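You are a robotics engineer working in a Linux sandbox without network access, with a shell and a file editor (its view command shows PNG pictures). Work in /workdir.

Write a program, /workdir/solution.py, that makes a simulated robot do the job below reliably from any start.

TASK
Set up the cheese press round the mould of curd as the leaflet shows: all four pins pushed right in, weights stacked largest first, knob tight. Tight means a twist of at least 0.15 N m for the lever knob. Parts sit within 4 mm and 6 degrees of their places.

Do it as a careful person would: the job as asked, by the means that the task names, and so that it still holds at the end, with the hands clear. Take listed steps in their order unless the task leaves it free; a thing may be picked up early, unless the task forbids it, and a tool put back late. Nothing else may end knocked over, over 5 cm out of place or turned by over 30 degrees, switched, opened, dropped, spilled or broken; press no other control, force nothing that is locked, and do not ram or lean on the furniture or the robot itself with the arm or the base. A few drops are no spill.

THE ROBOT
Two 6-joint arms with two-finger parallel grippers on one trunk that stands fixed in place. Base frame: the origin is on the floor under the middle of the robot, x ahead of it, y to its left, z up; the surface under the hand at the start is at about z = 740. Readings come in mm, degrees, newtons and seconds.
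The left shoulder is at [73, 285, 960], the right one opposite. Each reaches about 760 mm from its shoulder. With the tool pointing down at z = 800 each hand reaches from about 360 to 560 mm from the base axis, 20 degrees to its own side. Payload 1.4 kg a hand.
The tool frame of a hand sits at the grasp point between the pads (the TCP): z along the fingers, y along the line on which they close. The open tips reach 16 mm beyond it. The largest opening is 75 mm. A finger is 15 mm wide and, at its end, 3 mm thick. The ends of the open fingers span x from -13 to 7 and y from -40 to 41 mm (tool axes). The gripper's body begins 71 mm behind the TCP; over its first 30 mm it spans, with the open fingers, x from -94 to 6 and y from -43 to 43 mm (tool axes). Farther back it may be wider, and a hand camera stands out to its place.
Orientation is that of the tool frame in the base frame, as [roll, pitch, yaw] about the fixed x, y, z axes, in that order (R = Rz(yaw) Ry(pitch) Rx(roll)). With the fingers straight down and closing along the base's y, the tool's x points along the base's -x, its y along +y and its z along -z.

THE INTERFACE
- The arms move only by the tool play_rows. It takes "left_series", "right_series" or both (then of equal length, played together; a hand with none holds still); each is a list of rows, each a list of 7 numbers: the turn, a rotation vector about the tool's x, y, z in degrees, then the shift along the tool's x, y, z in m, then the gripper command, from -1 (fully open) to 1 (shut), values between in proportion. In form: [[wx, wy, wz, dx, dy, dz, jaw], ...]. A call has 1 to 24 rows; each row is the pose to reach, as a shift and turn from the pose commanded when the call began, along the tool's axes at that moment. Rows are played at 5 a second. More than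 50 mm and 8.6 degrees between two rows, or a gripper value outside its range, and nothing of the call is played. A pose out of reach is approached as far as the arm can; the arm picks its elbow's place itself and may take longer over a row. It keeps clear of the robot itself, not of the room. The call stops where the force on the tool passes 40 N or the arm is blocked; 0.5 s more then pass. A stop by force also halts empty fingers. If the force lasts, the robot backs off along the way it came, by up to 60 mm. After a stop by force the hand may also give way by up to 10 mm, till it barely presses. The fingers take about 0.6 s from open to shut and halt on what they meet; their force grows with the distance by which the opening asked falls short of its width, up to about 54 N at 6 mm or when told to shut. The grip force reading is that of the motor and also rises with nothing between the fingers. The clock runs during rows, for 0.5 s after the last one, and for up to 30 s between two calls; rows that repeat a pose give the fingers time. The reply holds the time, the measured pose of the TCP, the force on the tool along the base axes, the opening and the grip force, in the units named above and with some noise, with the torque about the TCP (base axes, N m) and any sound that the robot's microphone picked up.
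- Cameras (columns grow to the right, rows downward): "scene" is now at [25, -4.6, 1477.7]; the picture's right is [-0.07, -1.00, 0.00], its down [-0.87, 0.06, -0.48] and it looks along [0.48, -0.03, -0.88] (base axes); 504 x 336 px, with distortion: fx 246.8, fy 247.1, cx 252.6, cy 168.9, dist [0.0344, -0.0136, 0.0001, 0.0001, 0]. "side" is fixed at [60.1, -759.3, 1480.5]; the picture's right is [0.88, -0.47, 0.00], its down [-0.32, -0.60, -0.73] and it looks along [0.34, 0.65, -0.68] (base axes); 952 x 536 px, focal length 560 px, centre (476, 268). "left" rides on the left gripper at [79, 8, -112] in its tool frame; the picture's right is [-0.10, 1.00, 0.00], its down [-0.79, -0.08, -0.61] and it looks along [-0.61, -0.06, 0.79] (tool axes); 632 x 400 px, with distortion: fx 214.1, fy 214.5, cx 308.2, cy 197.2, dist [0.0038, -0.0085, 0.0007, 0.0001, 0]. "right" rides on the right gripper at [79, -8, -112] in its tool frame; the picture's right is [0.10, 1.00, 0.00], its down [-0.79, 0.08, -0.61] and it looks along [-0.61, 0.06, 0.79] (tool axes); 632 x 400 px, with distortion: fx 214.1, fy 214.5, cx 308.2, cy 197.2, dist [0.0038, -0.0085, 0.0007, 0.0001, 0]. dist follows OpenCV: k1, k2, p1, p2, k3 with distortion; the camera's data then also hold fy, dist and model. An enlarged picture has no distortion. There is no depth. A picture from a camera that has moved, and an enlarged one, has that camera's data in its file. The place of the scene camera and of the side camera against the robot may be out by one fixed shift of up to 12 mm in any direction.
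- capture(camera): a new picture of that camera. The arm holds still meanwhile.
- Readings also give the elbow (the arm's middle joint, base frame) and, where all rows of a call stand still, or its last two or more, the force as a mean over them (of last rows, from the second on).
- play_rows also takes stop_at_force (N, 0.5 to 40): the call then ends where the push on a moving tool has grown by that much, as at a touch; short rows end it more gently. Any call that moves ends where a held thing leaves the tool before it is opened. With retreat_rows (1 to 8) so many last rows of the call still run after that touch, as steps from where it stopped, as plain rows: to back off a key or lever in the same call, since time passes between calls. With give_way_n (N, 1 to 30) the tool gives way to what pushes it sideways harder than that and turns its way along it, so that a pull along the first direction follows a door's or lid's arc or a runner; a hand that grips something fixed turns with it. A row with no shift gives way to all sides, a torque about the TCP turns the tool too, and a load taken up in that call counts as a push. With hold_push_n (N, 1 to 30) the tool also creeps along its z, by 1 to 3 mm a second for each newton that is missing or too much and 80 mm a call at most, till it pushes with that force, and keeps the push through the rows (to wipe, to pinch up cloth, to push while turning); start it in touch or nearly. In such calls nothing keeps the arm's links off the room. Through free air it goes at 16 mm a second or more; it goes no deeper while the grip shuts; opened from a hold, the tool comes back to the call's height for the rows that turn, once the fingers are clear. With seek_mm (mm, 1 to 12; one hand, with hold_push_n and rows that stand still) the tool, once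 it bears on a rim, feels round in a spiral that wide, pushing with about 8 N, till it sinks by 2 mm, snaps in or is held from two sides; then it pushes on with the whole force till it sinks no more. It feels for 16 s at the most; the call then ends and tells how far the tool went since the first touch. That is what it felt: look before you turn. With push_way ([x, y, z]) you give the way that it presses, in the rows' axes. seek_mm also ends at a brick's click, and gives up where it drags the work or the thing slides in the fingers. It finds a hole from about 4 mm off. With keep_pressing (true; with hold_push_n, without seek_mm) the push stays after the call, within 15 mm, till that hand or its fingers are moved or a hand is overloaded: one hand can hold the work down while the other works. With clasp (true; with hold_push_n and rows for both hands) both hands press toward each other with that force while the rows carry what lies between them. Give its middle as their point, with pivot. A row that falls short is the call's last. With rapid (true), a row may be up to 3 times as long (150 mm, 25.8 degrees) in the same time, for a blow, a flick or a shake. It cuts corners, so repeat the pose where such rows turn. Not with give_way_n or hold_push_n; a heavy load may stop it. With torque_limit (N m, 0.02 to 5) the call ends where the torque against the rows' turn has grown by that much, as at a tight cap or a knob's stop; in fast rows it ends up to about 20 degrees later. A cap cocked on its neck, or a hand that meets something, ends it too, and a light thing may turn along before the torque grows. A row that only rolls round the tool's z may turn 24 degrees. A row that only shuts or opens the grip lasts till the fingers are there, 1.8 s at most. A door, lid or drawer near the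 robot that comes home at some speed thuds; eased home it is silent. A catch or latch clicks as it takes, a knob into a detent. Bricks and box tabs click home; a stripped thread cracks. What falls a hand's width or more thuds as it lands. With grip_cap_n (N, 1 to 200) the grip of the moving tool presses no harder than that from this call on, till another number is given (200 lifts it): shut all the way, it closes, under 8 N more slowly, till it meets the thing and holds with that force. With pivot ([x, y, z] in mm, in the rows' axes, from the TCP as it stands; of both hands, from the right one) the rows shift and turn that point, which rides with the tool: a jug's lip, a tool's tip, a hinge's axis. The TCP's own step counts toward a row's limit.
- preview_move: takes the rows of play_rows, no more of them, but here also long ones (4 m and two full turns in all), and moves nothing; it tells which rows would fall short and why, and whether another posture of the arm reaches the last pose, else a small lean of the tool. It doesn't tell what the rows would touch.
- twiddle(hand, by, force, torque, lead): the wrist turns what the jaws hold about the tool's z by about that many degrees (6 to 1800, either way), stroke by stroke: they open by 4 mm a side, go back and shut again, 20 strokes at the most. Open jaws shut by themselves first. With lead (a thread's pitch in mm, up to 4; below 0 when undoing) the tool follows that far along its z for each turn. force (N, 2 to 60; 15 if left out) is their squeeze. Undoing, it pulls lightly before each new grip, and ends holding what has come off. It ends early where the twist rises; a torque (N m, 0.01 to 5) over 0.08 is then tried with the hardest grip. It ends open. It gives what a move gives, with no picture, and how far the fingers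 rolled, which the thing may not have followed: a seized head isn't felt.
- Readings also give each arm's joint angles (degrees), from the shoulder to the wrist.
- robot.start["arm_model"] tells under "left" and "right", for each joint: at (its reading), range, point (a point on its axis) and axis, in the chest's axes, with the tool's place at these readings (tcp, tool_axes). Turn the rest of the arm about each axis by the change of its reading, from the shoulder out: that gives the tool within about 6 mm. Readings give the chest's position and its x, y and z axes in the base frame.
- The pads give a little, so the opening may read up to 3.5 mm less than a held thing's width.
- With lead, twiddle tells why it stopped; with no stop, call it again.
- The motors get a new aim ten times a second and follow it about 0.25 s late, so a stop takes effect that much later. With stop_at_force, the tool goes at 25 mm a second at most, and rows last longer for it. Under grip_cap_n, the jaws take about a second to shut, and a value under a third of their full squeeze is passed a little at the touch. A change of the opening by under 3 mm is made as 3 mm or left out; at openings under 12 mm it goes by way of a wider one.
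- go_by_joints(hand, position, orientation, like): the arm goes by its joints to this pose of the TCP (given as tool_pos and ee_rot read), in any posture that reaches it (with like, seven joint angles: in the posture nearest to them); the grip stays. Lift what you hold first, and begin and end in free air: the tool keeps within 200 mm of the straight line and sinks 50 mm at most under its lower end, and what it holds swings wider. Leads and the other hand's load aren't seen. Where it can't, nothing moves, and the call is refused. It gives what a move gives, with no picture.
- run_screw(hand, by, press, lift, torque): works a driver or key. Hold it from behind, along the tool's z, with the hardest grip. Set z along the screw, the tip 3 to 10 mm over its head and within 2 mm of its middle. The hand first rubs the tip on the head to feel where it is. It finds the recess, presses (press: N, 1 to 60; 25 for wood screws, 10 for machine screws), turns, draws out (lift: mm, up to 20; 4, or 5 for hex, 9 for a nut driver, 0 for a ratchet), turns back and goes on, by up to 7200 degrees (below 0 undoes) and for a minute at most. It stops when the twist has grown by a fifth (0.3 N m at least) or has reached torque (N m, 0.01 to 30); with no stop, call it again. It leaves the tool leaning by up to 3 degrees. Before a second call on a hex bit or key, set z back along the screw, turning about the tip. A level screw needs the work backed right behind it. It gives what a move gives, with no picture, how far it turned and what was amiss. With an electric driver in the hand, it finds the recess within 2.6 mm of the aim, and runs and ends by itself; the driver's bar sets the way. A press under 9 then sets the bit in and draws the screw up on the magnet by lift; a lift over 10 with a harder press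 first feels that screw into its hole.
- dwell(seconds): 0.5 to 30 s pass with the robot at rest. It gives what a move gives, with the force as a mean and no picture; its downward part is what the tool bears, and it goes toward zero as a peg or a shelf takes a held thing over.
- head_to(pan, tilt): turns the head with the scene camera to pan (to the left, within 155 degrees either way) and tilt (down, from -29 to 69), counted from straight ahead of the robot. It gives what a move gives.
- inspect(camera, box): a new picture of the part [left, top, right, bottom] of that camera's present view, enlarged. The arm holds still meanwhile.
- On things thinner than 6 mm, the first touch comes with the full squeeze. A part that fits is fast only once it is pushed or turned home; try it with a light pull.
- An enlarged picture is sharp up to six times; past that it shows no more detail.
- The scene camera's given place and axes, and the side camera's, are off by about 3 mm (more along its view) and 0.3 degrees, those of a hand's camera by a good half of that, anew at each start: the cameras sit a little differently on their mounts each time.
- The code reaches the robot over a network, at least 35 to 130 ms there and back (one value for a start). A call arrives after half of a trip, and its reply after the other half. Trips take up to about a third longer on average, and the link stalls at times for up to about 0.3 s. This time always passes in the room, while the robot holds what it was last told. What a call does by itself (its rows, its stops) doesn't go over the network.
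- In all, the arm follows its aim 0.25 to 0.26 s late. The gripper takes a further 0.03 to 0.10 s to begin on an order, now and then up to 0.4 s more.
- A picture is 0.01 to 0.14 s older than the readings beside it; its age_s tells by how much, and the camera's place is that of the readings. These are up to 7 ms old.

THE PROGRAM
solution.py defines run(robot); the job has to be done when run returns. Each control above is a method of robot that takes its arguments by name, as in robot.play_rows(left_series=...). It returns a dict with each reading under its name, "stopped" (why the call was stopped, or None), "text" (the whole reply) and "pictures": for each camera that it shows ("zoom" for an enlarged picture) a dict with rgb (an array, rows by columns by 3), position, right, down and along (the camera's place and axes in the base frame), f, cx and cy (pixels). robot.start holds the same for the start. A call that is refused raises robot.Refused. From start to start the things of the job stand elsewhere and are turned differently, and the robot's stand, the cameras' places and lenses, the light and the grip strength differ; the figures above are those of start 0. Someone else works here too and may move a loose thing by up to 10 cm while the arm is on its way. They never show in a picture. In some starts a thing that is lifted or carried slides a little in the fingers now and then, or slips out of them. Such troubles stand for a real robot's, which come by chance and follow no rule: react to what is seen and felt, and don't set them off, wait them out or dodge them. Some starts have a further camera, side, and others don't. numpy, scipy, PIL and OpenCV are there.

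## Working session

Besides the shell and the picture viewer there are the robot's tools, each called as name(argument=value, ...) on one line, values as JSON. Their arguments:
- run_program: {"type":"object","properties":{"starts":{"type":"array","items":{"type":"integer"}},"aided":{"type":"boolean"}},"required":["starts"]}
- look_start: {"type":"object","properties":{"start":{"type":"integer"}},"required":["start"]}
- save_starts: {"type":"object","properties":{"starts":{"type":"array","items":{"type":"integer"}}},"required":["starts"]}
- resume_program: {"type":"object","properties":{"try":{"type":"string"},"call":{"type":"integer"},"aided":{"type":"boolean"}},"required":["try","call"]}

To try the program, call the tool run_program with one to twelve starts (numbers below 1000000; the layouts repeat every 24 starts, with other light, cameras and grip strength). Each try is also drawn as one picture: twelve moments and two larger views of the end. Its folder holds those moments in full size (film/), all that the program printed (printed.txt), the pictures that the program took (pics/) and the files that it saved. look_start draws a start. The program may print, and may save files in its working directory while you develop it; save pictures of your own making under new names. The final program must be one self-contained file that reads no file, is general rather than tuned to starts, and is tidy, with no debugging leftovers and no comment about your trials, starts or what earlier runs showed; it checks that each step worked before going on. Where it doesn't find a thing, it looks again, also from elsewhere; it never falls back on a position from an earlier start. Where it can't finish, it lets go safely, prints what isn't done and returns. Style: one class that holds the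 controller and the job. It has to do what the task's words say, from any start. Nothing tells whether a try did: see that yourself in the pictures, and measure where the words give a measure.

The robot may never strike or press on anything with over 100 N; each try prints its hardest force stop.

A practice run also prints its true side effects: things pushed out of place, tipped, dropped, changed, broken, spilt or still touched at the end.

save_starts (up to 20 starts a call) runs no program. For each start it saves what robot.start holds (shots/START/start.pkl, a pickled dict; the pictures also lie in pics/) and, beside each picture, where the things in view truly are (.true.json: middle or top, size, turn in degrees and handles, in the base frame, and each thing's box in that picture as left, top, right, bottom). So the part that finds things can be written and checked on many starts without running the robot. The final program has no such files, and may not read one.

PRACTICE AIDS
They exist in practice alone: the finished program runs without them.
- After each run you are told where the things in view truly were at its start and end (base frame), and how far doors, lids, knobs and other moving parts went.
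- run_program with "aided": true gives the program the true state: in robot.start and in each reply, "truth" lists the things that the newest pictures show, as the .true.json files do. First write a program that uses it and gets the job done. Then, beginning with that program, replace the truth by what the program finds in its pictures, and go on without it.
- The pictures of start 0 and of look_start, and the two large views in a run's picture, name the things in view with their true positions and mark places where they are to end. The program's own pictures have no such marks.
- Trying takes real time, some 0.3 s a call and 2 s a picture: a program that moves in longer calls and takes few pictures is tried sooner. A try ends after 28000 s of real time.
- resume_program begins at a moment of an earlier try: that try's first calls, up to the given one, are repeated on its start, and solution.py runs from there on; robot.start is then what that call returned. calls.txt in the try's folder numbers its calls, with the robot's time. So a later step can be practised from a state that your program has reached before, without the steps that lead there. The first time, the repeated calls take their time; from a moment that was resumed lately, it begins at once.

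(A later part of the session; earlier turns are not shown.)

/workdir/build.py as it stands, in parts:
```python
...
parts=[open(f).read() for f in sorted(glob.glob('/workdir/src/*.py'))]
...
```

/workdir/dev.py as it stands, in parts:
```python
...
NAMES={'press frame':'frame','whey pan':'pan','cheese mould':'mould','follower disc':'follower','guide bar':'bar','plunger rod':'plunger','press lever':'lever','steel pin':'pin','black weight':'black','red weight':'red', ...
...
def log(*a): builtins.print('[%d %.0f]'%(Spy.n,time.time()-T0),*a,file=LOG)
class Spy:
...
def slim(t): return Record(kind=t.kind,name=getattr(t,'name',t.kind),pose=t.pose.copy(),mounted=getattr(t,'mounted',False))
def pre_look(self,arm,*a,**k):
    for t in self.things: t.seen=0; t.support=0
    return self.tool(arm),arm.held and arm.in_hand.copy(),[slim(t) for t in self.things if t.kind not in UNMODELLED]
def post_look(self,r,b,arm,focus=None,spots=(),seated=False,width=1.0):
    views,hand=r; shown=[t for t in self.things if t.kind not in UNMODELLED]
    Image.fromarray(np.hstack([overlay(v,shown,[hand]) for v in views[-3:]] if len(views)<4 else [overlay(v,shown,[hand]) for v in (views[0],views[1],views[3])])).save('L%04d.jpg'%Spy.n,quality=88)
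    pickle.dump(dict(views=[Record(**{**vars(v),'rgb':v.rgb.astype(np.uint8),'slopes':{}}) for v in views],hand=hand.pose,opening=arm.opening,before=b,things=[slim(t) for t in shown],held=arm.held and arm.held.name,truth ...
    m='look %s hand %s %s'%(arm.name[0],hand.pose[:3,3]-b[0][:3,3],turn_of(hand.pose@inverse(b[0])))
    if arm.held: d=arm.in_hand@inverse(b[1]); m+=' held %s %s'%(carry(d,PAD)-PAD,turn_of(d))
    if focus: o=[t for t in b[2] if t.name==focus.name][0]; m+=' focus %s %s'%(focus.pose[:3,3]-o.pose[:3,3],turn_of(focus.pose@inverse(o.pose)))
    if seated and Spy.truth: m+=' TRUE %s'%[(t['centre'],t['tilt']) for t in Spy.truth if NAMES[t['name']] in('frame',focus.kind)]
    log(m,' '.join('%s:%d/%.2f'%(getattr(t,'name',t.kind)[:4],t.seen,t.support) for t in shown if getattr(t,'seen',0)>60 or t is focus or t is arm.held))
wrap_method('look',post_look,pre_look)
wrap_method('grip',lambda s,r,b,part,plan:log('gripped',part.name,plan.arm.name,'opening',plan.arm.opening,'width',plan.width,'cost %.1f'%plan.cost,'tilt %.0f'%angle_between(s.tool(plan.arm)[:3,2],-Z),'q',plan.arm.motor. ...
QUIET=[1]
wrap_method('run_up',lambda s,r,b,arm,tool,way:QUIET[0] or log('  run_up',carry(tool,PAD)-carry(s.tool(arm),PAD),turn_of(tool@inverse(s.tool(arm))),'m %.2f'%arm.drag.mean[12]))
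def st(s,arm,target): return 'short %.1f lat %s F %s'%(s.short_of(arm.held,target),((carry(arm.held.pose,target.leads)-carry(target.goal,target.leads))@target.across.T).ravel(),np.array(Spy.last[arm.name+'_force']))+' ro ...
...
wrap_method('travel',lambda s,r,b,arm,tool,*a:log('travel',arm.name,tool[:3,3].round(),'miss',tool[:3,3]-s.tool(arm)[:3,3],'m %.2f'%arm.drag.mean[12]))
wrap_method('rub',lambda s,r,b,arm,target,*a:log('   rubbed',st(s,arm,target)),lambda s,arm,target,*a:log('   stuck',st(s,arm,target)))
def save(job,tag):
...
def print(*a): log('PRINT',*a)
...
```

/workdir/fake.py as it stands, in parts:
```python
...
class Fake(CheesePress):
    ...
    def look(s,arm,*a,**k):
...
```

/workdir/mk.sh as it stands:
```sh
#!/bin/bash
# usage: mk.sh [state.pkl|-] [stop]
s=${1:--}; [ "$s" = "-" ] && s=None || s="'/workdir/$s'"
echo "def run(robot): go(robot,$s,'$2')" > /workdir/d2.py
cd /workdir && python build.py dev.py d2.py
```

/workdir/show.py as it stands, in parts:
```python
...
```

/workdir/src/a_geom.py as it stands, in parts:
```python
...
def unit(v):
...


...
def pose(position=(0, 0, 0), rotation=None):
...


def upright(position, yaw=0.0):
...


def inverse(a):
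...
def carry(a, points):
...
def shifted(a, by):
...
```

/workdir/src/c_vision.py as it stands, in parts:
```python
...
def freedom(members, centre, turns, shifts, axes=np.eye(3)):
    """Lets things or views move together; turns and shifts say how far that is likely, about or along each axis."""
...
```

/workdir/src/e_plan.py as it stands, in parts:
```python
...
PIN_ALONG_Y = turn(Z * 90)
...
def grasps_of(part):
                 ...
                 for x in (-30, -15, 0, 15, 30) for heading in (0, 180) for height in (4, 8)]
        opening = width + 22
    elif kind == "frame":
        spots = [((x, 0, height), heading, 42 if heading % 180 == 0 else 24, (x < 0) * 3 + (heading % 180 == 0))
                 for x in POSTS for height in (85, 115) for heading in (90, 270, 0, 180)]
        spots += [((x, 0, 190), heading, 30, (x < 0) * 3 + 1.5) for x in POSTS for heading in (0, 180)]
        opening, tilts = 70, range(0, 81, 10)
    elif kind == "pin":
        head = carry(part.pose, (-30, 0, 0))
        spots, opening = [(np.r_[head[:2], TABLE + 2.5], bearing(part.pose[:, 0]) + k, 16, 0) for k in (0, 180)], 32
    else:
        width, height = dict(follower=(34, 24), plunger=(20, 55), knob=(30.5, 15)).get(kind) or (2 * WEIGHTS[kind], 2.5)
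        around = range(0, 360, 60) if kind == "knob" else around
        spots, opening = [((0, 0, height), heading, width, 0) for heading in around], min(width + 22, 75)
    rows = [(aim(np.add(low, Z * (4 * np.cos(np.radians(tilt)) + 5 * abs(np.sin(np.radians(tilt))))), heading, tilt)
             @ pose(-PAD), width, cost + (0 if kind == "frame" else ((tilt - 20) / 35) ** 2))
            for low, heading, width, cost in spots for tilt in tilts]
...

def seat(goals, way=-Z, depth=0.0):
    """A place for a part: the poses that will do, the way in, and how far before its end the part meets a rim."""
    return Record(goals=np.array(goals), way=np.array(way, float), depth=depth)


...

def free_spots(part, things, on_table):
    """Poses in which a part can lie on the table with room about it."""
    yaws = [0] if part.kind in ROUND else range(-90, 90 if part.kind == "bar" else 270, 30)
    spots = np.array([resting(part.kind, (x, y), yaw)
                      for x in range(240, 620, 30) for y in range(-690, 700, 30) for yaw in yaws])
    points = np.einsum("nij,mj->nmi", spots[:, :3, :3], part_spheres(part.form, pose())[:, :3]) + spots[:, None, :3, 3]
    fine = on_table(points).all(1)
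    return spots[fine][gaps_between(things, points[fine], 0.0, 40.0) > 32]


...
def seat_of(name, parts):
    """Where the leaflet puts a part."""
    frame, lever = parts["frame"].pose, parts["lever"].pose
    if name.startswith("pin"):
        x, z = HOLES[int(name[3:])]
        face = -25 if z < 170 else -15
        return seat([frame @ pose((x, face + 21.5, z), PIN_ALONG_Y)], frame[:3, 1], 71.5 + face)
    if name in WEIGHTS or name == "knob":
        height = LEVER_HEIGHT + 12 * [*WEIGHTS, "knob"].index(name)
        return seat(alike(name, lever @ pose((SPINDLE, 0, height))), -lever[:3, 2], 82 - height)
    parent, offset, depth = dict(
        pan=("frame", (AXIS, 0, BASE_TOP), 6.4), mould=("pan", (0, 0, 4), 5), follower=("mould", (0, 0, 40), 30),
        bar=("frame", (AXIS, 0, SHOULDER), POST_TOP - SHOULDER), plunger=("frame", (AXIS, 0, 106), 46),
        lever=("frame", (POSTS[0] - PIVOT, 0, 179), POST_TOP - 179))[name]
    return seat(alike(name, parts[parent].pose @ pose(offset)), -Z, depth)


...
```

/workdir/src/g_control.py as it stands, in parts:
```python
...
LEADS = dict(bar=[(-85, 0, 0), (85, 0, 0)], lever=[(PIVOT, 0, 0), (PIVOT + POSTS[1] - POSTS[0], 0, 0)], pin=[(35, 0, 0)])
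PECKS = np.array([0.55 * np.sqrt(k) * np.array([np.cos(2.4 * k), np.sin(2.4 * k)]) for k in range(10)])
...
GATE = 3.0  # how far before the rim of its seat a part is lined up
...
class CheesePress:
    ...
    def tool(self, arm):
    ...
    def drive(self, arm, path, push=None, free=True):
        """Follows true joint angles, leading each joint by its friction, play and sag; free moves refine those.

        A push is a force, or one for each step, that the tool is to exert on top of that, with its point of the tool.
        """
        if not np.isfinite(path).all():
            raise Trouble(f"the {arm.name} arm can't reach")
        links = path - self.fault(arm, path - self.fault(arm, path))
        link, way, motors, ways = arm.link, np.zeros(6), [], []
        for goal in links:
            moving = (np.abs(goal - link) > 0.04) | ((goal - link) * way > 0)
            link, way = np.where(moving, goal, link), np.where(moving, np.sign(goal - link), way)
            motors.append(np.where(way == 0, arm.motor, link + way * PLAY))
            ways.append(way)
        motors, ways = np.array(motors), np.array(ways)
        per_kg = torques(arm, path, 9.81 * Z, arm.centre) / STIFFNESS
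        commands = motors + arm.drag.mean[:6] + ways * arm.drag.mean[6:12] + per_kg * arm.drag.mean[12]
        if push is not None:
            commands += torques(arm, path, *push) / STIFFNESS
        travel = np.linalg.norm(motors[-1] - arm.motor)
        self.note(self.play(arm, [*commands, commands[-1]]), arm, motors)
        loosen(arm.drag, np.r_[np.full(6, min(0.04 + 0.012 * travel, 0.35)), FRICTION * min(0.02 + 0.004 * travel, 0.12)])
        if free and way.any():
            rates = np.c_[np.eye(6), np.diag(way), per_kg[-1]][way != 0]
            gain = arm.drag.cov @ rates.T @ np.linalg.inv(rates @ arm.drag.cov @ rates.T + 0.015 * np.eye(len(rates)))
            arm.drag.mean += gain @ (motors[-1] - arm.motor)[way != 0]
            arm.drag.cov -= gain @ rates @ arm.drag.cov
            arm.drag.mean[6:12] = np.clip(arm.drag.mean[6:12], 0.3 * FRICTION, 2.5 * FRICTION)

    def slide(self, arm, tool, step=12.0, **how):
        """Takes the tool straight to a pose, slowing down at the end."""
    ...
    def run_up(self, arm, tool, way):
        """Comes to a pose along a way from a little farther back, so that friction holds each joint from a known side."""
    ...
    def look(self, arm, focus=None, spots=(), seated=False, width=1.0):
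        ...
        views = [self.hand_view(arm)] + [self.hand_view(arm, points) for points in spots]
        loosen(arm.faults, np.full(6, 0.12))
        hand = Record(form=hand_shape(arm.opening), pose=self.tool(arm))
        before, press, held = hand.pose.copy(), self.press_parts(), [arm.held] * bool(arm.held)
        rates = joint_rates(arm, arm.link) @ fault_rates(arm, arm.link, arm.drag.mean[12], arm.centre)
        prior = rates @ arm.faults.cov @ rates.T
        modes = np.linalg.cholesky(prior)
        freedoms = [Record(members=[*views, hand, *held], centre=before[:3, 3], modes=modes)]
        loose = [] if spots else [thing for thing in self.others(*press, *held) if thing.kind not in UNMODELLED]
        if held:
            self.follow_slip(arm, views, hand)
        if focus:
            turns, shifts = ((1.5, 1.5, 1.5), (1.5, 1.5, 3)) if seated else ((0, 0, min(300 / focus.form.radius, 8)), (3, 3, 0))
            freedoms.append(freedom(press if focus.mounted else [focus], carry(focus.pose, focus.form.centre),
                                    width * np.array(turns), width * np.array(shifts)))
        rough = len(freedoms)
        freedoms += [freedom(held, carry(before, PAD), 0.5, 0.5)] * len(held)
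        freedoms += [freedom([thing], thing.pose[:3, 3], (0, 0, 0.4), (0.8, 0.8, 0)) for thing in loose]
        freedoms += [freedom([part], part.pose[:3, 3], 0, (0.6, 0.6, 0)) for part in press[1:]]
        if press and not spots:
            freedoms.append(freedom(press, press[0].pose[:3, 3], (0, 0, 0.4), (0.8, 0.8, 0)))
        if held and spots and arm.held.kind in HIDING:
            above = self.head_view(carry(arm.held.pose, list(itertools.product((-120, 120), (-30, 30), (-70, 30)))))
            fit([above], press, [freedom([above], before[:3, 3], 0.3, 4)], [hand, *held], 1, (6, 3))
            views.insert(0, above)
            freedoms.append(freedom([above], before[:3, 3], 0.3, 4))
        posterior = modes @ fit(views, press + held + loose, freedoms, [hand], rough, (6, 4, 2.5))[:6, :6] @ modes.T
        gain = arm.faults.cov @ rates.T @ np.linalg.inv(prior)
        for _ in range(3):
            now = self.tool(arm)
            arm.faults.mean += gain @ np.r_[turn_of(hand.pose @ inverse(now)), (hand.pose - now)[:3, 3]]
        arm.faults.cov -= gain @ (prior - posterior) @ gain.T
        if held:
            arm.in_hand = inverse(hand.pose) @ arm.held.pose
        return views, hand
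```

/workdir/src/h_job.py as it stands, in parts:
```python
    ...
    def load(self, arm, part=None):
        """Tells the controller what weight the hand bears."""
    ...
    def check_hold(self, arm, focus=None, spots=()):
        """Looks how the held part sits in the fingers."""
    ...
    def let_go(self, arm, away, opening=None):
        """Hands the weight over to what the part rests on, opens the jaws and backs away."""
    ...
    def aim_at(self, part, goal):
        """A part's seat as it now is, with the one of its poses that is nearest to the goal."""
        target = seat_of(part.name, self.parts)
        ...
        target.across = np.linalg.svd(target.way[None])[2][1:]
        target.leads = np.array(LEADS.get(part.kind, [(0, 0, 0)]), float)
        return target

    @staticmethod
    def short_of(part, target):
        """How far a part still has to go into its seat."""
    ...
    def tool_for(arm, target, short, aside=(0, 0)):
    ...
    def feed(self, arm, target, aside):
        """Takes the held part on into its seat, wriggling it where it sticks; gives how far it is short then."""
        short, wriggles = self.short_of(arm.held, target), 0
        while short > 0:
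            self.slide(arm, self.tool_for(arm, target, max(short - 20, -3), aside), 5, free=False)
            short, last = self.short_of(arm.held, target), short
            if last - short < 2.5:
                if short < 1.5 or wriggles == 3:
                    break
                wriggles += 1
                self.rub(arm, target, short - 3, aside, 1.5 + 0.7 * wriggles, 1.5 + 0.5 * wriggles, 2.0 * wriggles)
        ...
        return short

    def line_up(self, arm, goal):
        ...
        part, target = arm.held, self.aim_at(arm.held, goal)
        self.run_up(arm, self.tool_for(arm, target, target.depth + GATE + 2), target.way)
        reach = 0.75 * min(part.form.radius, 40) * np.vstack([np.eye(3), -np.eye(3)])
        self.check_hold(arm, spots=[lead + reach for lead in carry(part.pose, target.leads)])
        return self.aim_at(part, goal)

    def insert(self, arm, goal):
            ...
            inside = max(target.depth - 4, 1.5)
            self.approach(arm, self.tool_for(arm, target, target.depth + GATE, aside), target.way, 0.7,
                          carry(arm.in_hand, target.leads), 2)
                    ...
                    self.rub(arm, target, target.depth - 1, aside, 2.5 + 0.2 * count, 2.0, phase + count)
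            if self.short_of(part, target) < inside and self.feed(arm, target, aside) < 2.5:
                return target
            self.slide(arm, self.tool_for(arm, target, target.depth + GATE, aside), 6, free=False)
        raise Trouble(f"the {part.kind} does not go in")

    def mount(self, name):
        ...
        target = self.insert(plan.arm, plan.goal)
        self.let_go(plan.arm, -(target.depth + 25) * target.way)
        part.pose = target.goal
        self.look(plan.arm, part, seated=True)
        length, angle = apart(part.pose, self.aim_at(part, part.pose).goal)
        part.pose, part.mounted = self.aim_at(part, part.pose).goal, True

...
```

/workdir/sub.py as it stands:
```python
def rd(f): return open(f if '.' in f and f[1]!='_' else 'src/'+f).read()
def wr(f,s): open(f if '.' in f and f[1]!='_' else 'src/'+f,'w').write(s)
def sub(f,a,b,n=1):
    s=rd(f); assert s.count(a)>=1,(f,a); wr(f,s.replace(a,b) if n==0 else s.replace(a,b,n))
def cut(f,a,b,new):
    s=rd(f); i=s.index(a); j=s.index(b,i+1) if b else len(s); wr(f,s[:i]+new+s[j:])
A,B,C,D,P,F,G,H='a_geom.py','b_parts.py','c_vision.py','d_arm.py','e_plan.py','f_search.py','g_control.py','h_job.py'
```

View /workdir/v/a.png

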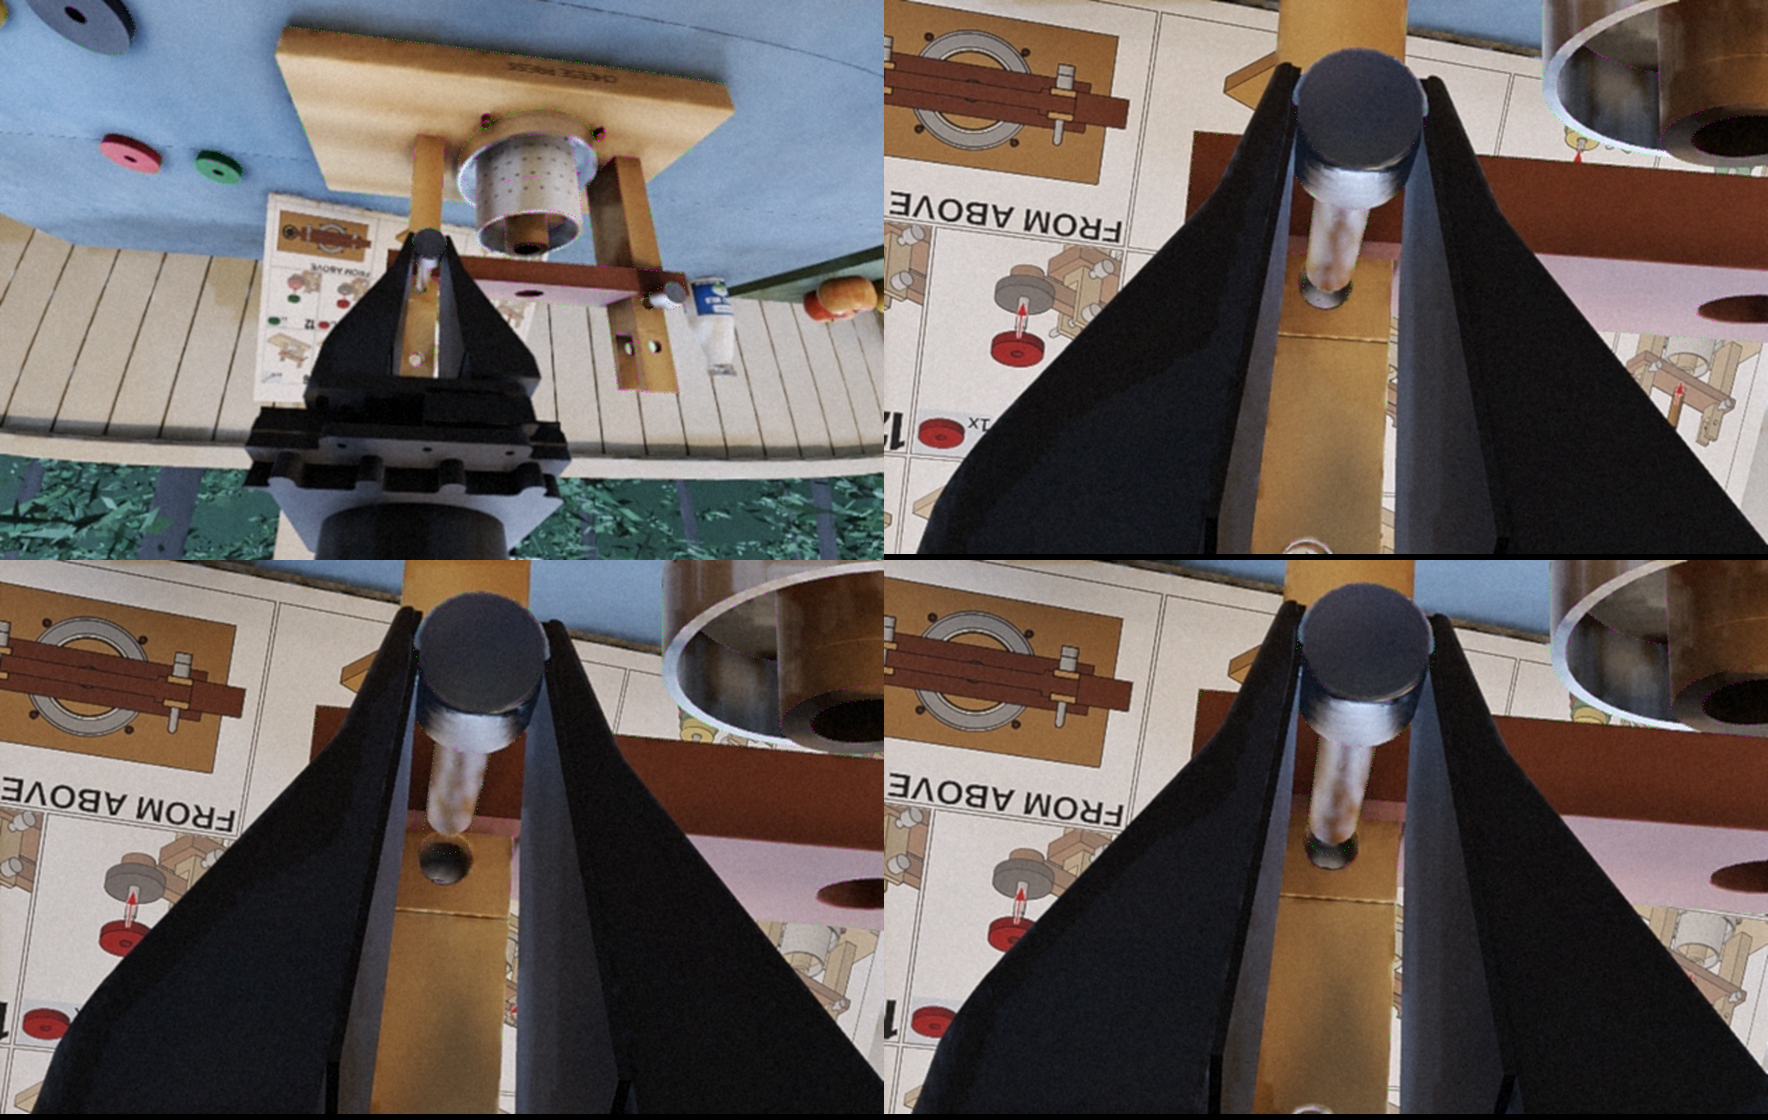

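```bash
cd /workdir && cat > e.py <<'EOF'
from sub import *
sub(P,'''def seat(goals, way=-Z, depth=0.0):
    """A place for a part: the poses that will do, the way in, and how far before its end the part meets a rim."""
    return Record(goals=np.array(goals), way=np.array(way, float), depth=depth)
''','''def seat(goals, way=-Z, depth=0.0):
    """A place for a part: the poses that will do, the way in, and how far before its end the part meets a rim."""
    return Record(goals=np.array(goals), way=np.array(way, float), depth=depth)
''')
sub(P,"head = carry(part.pose, (-30, 0, 0))","head = carry(part.pose, (-31.5, 0, 0))")
sub(P,'''        return seat([frame @ pose((x, face + 21.5, z), PIN_ALONG_Y)], frame[:3, 1], 71.5 + face)''',
'''        return seat([frame @ pose((x, face + 21.5, z), PIN_ALONG_Y)], frame[:3, 1], 71.5 + face)''')
sub(H,'''        target.leads = np.array(LEADS.get(part.kind, [(0, 0, 0)]), float)
''','''        target.leads = np.array(LEADS.get(part.kind, [(0, 0, 0)]), float)
        level = part.kind == "pin"
        target.run = unit(target.way - 0.45 * level * Z)  # a pin comes down to its hole, over the bar's edge
        target.slack = 8.0 if level else 2.0
''')
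sub(H,'''        while short > 0:
            self.slide(arm, self.tool_for(arm, target, max(short - 20, -3), aside), 5, free=False)
            short, last = self.short_of(arm.held, target), short
            if last - short < 2.5:
                if short < 1.5 or wriggles == 3:
                    break
''','''        while short > 2 - target.slack:
            self.slide(arm, self.tool_for(arm, target, max(short - 25, -1 - target.slack), aside), 5, free=False)
            short, last = self.short_of(arm.held, target), short
            if last - short < 2.5 or short < target.slack:
                if short < target.slack or wriggles == 3:
                    break
''')
sub(H,"self.run_up(arm, self.tool_for(arm, target, target.depth + GATE + 2), target.way)","self.run_up(arm, self.tool_for(arm, target, target.depth + 1.5 * target.slack + 2), target.run)")
sub(H,"target.depth + GATE, aside), target.way, 0.7,","target.depth + GATE, aside), target.run, 0.7,")
sub(H,"self.feed(arm, target, aside) < 2.5:","self.feed(arm, target, aside) < target.slack + 0.5:")
sub(H,"self.slide(arm, self.tool_for(arm, target, target.depth + GATE, aside), 6, free=False)","self.slide(arm, self.tool_for(arm, target, target.depth + target.slack + 2, aside), 6, free=False)")
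sub(H,'''        self.let_go(plan.arm, -(target.depth + 25) * target.way)
        part.pose = target.goal
        self.look(plan.arm, part, seated=True)
''','''        if part.kind == "pin":
            self.let_go(plan.arm, -30 * target.way)
            self.slide(plan.arm, shifted(self.tool(plan.arm), 60 * Z - 15 * target.way))
        else:
            self.let_go(plan.arm, -(target.depth + 25) * target.way)
        part.pose = target.goal
        self.look(plan.arm, part, [surroundings(part, part.form.centre)] * (part.form.radius < 45), seated=True)
''')
sub(H,'''        reach = 0.75 * min(part.form.radius, 40) * np.vstack([np.eye(3), -np.eye(3)])
        self.check_hold(arm, spots=[lead + reach for lead in carry(part.pose, target.leads)])
''','''        self.check_hold(arm, spots=[surroundings(part, lead) for lead in target.leads])
''')
sub(P,"def free_spots(",'''def surroundings(part, point):
    """Points that span what a close look at a point of a part should show."""
    return carry(part.pose, point) + 0.75 * min(part.form.radius, 40) * np.vstack([np.eye(3), -np.eye(3)])


def free_spots(''')
sub(G,'''            turns, shifts = ((1.5, 1.5, 1.5), (1.5, 1.5, 3)) if seated else ((0, 0, min(300 / focus.form.radius, 8)), (3, 3, 0))
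            freedoms.append(freedom(press if focus.mounted else [focus], carry(focus.pose, focus.form.centre),
                                    width * np.array(turns), width * np.array(shifts)))
''','''            turns, shifts = (0, 0, min(300 / focus.form.radius, 8)), (3, 3, 0)
            if seated:
                turns, shifts = (1.0, (4, 0.4, 0.4)) if focus.kind == "pin" else (1.5, (1.5, 1.5, 3))
            freedoms.append(freedom(press if focus.mounted else [focus], carry(focus.pose, focus.form.centre),
                                    width * np.array(turns), width * np.array(shifts),
                                    focus.pose[:3, :3] if seated else np.eye(3)))
''')
sub(G,'''        loose = [] if spots else [thing''','''        loose = [focus] * seated if spots else [thing''')
sub(G,'''for thing in loose]
''','''for thing in loose if thing is not focus]
''')
sub(G,'''            gain = arm.drag.cov @ rates.T @ np.linalg.inv(rates @ arm.drag.cov @ rates.T + 0.015 * np.eye(len(rates)))
            arm.drag.mean += gain @ (motors[-1] - arm.motor)[way != 0]
''','''            miss, doubt = (motors[-1] - arm.motor)[way != 0], rates @ arm.drag.cov @ rates.T + 0.015 * np.eye(len(rates))
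            gain = arm.drag.cov @ rates.T @ np.linalg.inv(doubt) * min(25 / (miss @ np.linalg.solve(doubt, miss) + 1e-6), 1)
            arm.drag.mean += gain @ miss
''')
sub('dev.py',",lambda s,arm,target,*a:log('   stuck',st(s,arm,target)))",",lambda s,arm,target,*a:log('   stuck %.1f'%s.short_of(arm.held,target)))")
sub('dev.py',"if getattr(t,'seen',0)>60 or t is focus or t is arm.held))","if t.kind=='frame' or t is focus or t is arm.held))")
sub('dev.py',"[(t['centre'],t['tilt']) for t in Spy.truth if NAMES[t['name']] in('frame',focus.kind)]","[(NAMES[t['name']],rel(t),t['tilt']) for t in Spy.truth if NAMES[t['name']]==focus.kind and t['centre'][2]>765]+['est',carry(inverse(self.parts['frame'].pose),carry(focus.pose,focus.form.centre))]")
sub('dev.py',"def pre_look","""def rel(t):
    f=[u for u in Spy.truth if u['name']=='press frame']
    return carry(inverse(upright((*f[0]['centre'][:2],740),f[0]['yaw'])),t['centre']) if f else t['centre']
def pre_look""")
sub('dev.py',"QUIET=[1]","QUIET=[1]; PECKS=PECKS[:4]")
EOF
python e.py; python - <<'EOF'
import pickle
d=pickle.load(open('/workdir/runs/027_start0/L0141.pkl','rb')); print(d['truth'][0])
EOF
./mk.sh runs/025_start0/S0113_pin0.pkl knob
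```

```text
{'name': 'press frame', 'centre': [471.0, -17.0, 850.0], 'size': [320.0, 150.0, 220.0], 'yaw': -89.0, 'tilt': 0, 'foot_top_z': [740.0, 960.0]}
1787 lines
```

resume_program(try="025_start0", call=113, aided=true)

```text
start 0: the program ran to its end; ended at 289 s after 26 calls; force stops 0; side effects: none; picture: runs/028_start0/film.png
truly, at the start (base frame, mm): press frame middle [471.0, -17.0, 850.0], turned -89.0 degrees; whey pan middle [515.0, 291.0, 750.0], turned -121.0 degrees; cheese mould middle [308.0, 165.0, 775.0], turned 63.0 degrees; follower disc middle [348.0, 341.0, 761.0], turned 83.0 degrees; guide bar middle [337.0, -82.0, 749.0], turned -93.0 degrees; plunger rod middle [274.0, 372.0, 777.0], turned -44.0 degrees; press lever middle [236.0, -82.0, 781.0], turned -100.0 degrees; steel pin middle [281.0, -327.0, 749.0], turned -88.0 degrees; steel pin middle [283.0, -369.0, 749.0], turned -88.0 degrees; steel pin middle [285.0, -410.0, 749.0], turned -88.0 degrees; steel pin middle [286.0, -452.0, 749.0], turned -88.0 degrees; black weight middle [399.0, -308.0, 746.0], turned -76.0 degrees; red weight middle [552.0, -390.0, 746.0], turned -73.0 degrees; green weight middle [561.0, -304.0, 746.0], turned -122.0 degrees; yellow weight middle [394.0, -385.0, 746.0], turned -98.0 degrees; lever knob middle [381.0, -446.0, 754.0], turned -92.0 degrees
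truly, at the end (base frame, mm): press frame middle [471.0, -17.0, 850.0], turned -89.0 degrees; whey pan middle [470.0, 13.0, 780.0], turned -151.0 degrees; cheese mould middle [470.0, 13.0, 809.0], turned 48.0 degrees; follower disc middle [470.0, 13.0, 835.0], turned 144.0 degrees; guide bar middle [471.0, 13.0, 884.0], turned -89.0 degrees; plunger rod middle [274.0, 372.0, 777.0], turned -44.0 degrees; press lever middle [236.0, -82.0, 781.0], turned -100.0 degrees; steel pin middle [281.0, -328.0, 749.0], turned -87.0 degrees; steel pin middle [283.0, -370.0, 749.0], turned -87.0 degrees; steel pin middle [285.0, -412.0, 749.0], turned -87.0 degrees; steel pin middle [465.0, 97.0, 897.0], turned -89.0 degrees; black weight middle [399.0, -308.0, 746.0], turned -76.0 degrees; red weight middle [552.0, -390.0, 746.0], turned -73.0 degrees; green weight middle [561.0, -304.0, 746.0], turned -122.0 degrees; yellow weight middle [394.0, -385.0, 746.0], turned -98.0 degrees; lever knob middle [381.0, -446.0, 754.0], turned -92.0 degrees
```

```bash
cd /workdir; grep -v -e travel runs/028_start0/log.txt | sed -e 's/array//g' -e 's/  */ /g' | cut -c1-210
```

```text
[0 0] wall 21:07:36 cpus 2 /workdir/runs/028_start0
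[113 0] ==== state pin0 t 234.5
[117 10] look r hand [1.5 0.3 7.6] [-0.6 -0.5 0.4] focus [ 1.8 -1.4 0. ] [ 0. 0. -1.5] fram:486/0.25 pin0:59/0.56
[119 14] look r hand [-1.8 1.2 -1.2] [ 0.5 0.1 -0.3] focus [1. 0.9 0. ] [0. 0. 0.7] fram:434/0.03 pin0:53/0.61
[122 20] gripped pin0 right opening 14.3 width 16 cost 2.5 tilt 35 q [-48. 15. 142. 2. 27. -45.]
[124 24] look r hand [0.6 0.3 2.7] [-0. -0.4 0. ] held [ 0.7 0.9 -0.7] [0.2 1.1 0.2] fram:478/0.24 pin0:43/0.59
[127 37] look r hand [ 1.3 -3.7 -3.4] [-0.1 0.1 -0.3] held [-0.3 0.1 -0.2] [-0.2 -0.3 -0.2] focus [2.9 1.7 0. ] [ 0. 0. -0.1] fram:633/0.73 pin0:43/0.70
[130 44] look r hand [ 0.7 -1.2 0.8] [0.2 0.2 0.1] held [ 0.1 -0.5 -0.5] [-0.1 -1.4 -0.2] fram:734/0.73 pin0:156/0.54
[132 52] gate short 49.5 lat [ 1. -0.4] F [-7. -8.9 -1.9] rot [ 0. -0.1 0.1]
[133 55] plunged depth 46.5 short 38.4 lat [ 1.5 -0.2] F [-6.4 -8.2 -2.6] rot [ 0.3 -0.3 -0. ]
[135 64] fed short -2.5 lat [ 0.7 -1.9] F [-11. -10.6 -3.7] rot [-0.5 0.8 0.3]
[139 72] Traceback (most recent call last):
 File "solution.py", line 1769, in go
 job.persist(job.mount,n)
 ~~~~~~~~~~~^^^^^^^^^^^^^
 File "solution.py", line 1678, in persist
 return step(*arguments)
 File "solution.py", line 1668, in mount
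 self.look(plan.arm, part, [surroundings(part, part.form.centre)] * (part.form.radius < 45), seated=True)
 ~~~~~~~~~~~~~~~~~~~~~~~~~~~~~~~~~~~~~~~^~~~~~~~~~~~~~~~~~~~~~~~~
TypeError: can't multiply sequence by non-int of type 'numpy.bool'
```

```bash
cd /workdir && export OMP_NUM_THREADS=1; python - <<'EOF'
from sub import *
sub(H,"[surroundings(part, part.form.centre)] * (part.form.radius < 45)","[surroundings(part, part.form.centre)] if part.form.radius < 45 else ()")
EOF
python fake.py runs/025_start0/S0113_pin0.pkl; ./mk.sh runs/025_start0/S0113_pin0.pkl knob; python show.py 28 117:0 119:0 124:0 127:0
```

```text
025_start0 pin0:R35/2.5 pin1:R0/3.4 >(330,-540,-90) pin1:R25/1.3 plun:L30/1.3 leve:L40/3.8 pin2:R0/3.6 >(360,-210,-59) pin2:L30/1.4 pin3:R0/3.8 >(420,-240,-29) pin3:R25/1.4 blac:R30/1.5 red:R35/1.6 gree:R35/1.6 yell:R30/1.7 knob:R30/1.2 | 3s cpu, 477s sim
1787 lines
```

resume_program(try="025_start0", call=113, aided=true)

```text
start 0: the program ran to its end; ended at 288 s after 27 calls; force stops 0; side effects: none; picture: runs/029_start0/film.png
truly, at the start (base frame, mm): press frame middle [471.0, -17.0, 850.0], turned -89.0 degrees; whey pan middle [515.0, 291.0, 750.0], turned -121.0 degrees; cheese mould middle [308.0, 165.0, 775.0], turned 63.0 degrees; follower disc middle [348.0, 341.0, 761.0], turned 83.0 degrees; guide bar middle [337.0, -82.0, 749.0], turned -93.0 degrees; plunger rod middle [274.0, 372.0, 777.0], turned -44.0 degrees; press lever middle [236.0, -82.0, 781.0], turned -100.0 degrees; steel pin middle [281.0, -327.0, 749.0], turned -88.0 degrees; steel pin middle [283.0, -369.0, 749.0], turned -88.0 degrees; steel pin middle [285.0, -410.0, 749.0], turned -88.0 degrees; steel pin middle [286.0, -452.0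, 749.0], turned -88.0 degrees; black weight middle [399.0, -308.0, 746.0], turned -76.0 degrees; red weight middle [552.0, -390.0, 746.0], turned -73.0 degrees; green weight middle [561.0, -304.0, 746.0], turned -122.0 degrees; yellow weight middle [394.0, -385.0, 746.0], turned -98.0 degrees; lever knob middle [381.0, -446.0, 754.0], turned -92.0 degrees
truly, at the end (base frame, mm): press frame middle [471.0, -17.0, 850.0], turned -89.0 degrees; whey pan middle [470.0, 13.0, 780.0], turned -151.0 degrees; cheese mould middle [470.0, 13.0, 809.0], turned 48.0 degrees; follower disc middle [470.0, 13.0, 835.0], turned 144.0 degrees; guide bar middle [471.0, 13.0, 884.0], turned -89.0 degrees; plunger rod middle [274.0, 372.0, 777.0], turned -44.0 degrees; press lever middle [236.0, -82.0, 781.0], turned -100.0 degrees; steel pin middle [281.0, -327.0, 749.0], turned -88.0 degrees; steel pin middle [283.0, -369.0, 749.0], turned -88.0 degrees; steel pin middle [285.0, -410.0, 749.0], turned -88.0 degrees; steel pin middle [465.0, 97.0, 897.0], turned -89.0 degrees; black weight middle [399.0, -308.0, 746.0], turned -76.0 degrees; red weight middle [552.0, -390.0, 746.0], turned -73.0 degrees; green weight middle [561.0, -304.0, 746.0], turned -122.0 degrees; yellow weight middle [394.0, -385.0, 746.0], turned -98.0 degrees; lever knob middle [381.0, -446.0, 754.0], turned -92.0 degrees
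```

```bash
cd /workdir; cat > lg.sh <<'EOF'
#!/bin/bash
# lg.sh RUN [grep -v patterns]
for d in runs/$1_*; do echo "## $d"; grep -v -E "travel|wall${2:+|$2}" $d/log.txt | sed -e 's/array//g' -e 's/  */ /g' -e 's/\[ /[/g' -e 's/ \]/]/g' | cut -c1-${W:-200}; done
EOF
chmod +x lg.sh; ./lg.sh 029
```

```text
## runs/029_start0
[113 0] ==== state pin0 t 234.5
[117 11] look r hand [2.9 0.9 7.1] [-1. -0.4 0.5] focus [2.3 -0.7 0.] [0. 0. -0.7] fram:487/0.22 pin0:59/0.61
[119 15] look r hand [-2.9 1.3 -1.1] [0.6 0.2 -0.5] focus [0.9 1. 0.] [0. 0. -0.3] fram:440/0.03 pin0:54/0.56
[121 19] gripped pin0 right opening 14.5 width 16 cost 2.5 tilt 35 q [-48. 14. 142. 2. 27. -45.]
[123 24] look r hand [1.2 -1.1 1.8] [-0.4 -0.2 0.1] held [-0.2 0.6 -0.2] [-0.2 0.5 -0.2] fram:478/0.21 pin0:42/0.51
[126 35] look r hand [-0.9 -3.5 -3.7] [-0. 0.3 -0.4] held [-0.2 0.3 -0.2] [0.2 -0.1 0.3] focus [3.3 2.2 0.] [0. 0. -0.2] fram:617/0.72 pin0:43/0.63
[129 42] look r hand [0.7 -1.3 1.1] [0.2 0.2 0.1] held [0.6 -0.2 0.2] [-0.1 -0.1 -0.1] fram:755/0.73 pin0:159/0.49
[131 48] gate short 49.5 lat [-0.6 0.2] F [-6.6 -9.3 -2.3] rot [-0.1 -0.1 0.1]
[132 51] plunged depth 46.5 short 39.6 lat [1.5 -0.3] F [-5.8 -9.4 -3.4] rot [0.2 -0.2 0.3]
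[134 58] fed short -3.9 lat [1.8 -2.3] F [-10. -11.1 -3.9] rot [-0.2 0.9 0.5]
[140 68] Traceback (most recent call last):
 File "solution.py", line 1769, in go
 job.persist(job.mount,n)
 ~~~~~~~~~~~^^^^^^^^^^^^^
 File "solution.py", line 1678, in persist
 return step(*arguments)
 File "solution.py", line 1668, in mount
 self.look(plan.arm, part, [surroundings(part, part.form.centre)] if part.form.radius < 45 else (), seated=True)
 ~~~~~~~~~^^^^^^^^^^^^^^^^^^^^^^^^^^^^^^^^^^^^^^^^^^^^^^^^^^^^^^^^^^^^^^^^^^^^^^^^^^^^^^^^^^^^^^^^^^^^^^^^^^^^^^
 File "solution.py", line 1716, in f
 if after: after(self,r,b,*a,**k)
 ~~~~~^^^^^^^^^^^^^^^^^
 File "solution.py", line 1733, in post_look
 if seated and Spy.truth: m+=' TRUE %s'%[(NAMES[t['name']],rel(t),t['tilt']) for t in Spy.truth if NAMES[t['name']]==focus.kind and t['centre'][2]>765]+['est',carry(inverse(self.parts['frame'].pose),c
 ~~~~~~~~~~~~~~~~~~~~~~~~~~~~~~~~~~~~~~~~~~~~~~~~~~~~~~~~~~~~~~~~~~~~~~~~~~~~~~~~~~~~~~~~~~~~~~~~~~~~~~~~~~~~~~~~~~~~~~~~~~^~~~~~~~~~~~~~~~~~~~~~~~~~~~~~~~~~~~~~~~~~~~~~~~~~~~~~~~~~~~~~~~~~~~~~~~~~~~~
TypeError: can only concatenate str (not "list") to str
```

View /workdir/v/a.png

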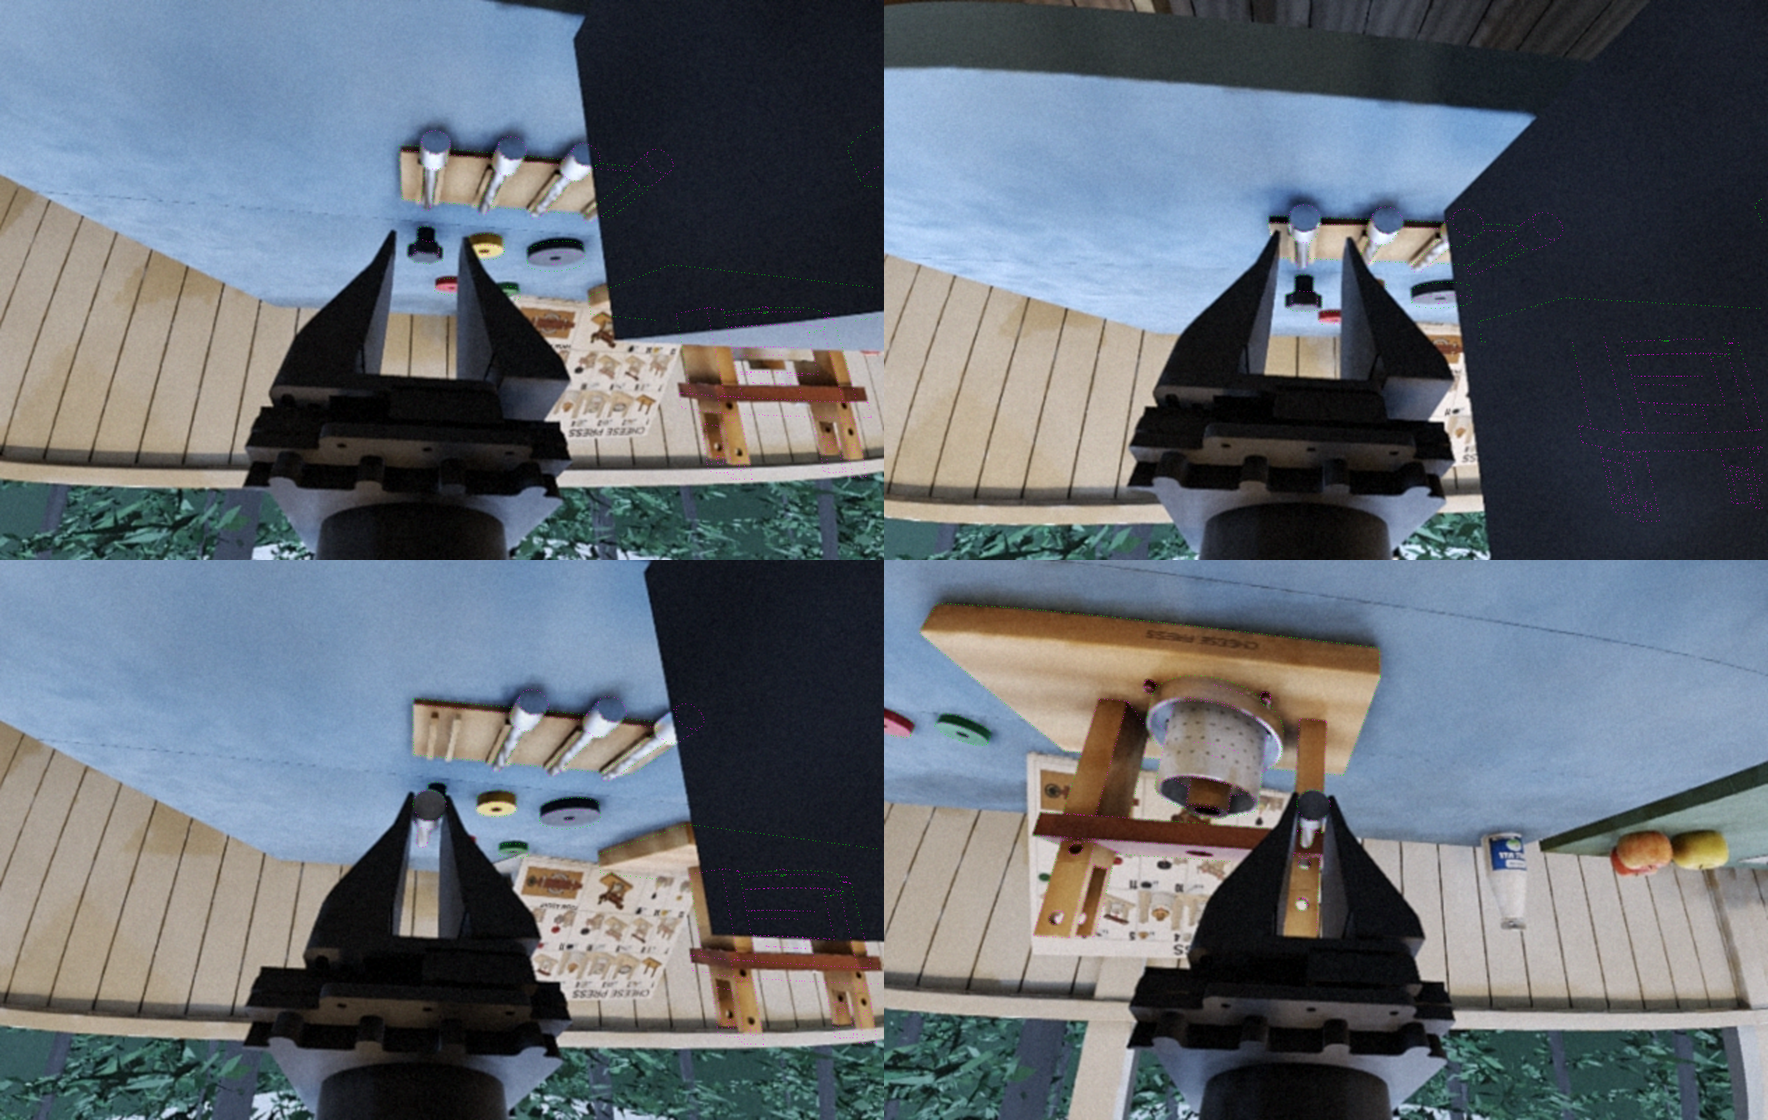

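```bash
cd /workdir && export OMP_NUM_THREADS=1; python - <<'EOF'
from sub import *
sub('dev.py',"m+=' TRUE %s'%[(NAMES[t['name']],rel(t),t['tilt']) for t in Spy.truth if NAMES[t['name']]==focus.kind and t['centre'][2]>765]+['est',carry(inverse(self.parts['frame'].pose),carry(focus.pose,focus.form.centre))]",
 "m+=' TRUE %s est %s'%([(rel(t),t['tilt']) for t in Spy.truth if NAMES[t['name']]==focus.kind and t['centre'][2]>765][-1:],carry(inverse(self.parts['frame'].pose),carry(focus.pose,focus.form.centre)))")
sub('dev.py',"        if after: after(self,r,b,*a,**k)\n","        try: after and after(self,r,b,*a,**k)\n        except Exception as e: log('DEVERR',name,repr(e))\n")
sub(G,"freedoms, [hand], rough, (6, 4, 2.5))","freedoms, [hand, self.fixtures[0]], rough, (6, 4, 2.5))")
EOF
./mk.sh runs/025_start0/S0113_pin0.pkl knob
```

```text
1788 lines
```

resume_program(try="025_start0", call=113, aided=true)

```text
start 0: the program ran to its end; ended at 794 s after 302 calls; force stops 0; side effects: none; picture: runs/030_start0/film.png
truly, at the start (base frame, mm): press frame middle [471.0, -17.0, 850.0], turned -89.0 degrees; whey pan middle [515.0, 291.0, 750.0], turned -121.0 degrees; cheese mould middle [308.0, 165.0, 775.0], turned 63.0 degrees; follower disc middle [348.0, 341.0, 761.0], turned 83.0 degrees; guide bar middle [337.0, -82.0, 749.0], turned -93.0 degrees; plunger rod middle [274.0, 372.0, 777.0], turned -44.0 degrees; press lever middle [236.0, -82.0, 781.0], turned -100.0 degrees; steel pin middle [281.0, -327.0, 749.0], turned -88.0 degrees; steel pin middle [283.0, -369.0, 749.0], turned -88.0 degrees; steel pin middle [285.0, -410.0, 749.0], turned -88.0 degrees; steel pin middle [286.0, -452.0, 749.0], turned -88.0 degrees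; black weight middle [399.0, -308.0, 746.0], turned -76.0 degrees; red weight middle [552.0, -390.0, 746.0], turned -73.0 degrees; green weight middle [561.0, -304.0, 746.0], turned -122.0 degrees; yellow weight middle [394.0, -385.0, 746.0], turned -98.0 degrees; lever knob middle [381.0, -446.0, 754.0], turned -92.0 degrees
truly, at the end (base frame, mm): press frame middle [471.0, -17.0, 850.0], turned -89.0 degrees; whey pan middle [470.0, 13.0, 780.0], turned -151.0 degrees; cheese mould middle [470.0, 13.0, 809.0], turned 48.0 degrees; follower disc middle [471.0, 13.0, 835.0], turned 144.0 degrees; guide bar middle [470.0, 13.0, 884.0], turned -89.0 degrees; plunger rod middle [471.0, 13.0, 883.0], turned -163.0 degrees; press lever middle [471.0, 4.0, 961.0], turned -89.0 degrees; steel pin middle [477.0, -72.0, 946.0], turned -89.0 degrees; steel pin middle [473.0, 98.0, 930.0], turned -90.0 degrees; steel pin middle [467.0, -71.0, 897.0], turned -89.0 degrees; steel pin middle [464.0, 98.0, 897.0], turned -89.0 degrees; black weight middle [473.0, -137.0, 944.0], turned -1.0 degrees; red weight middle [474.0, -138.0, 955.0], turned -58.0 degrees; green weight middle [473.0, -139.0, 967.0], turned -120.0 degrees; yellow weight middle [473.0, -139.0, 979.0], turned -112.0 degrees; lever knob middle [381.0, -446.0, 754.0], turned -92.0 degrees
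```

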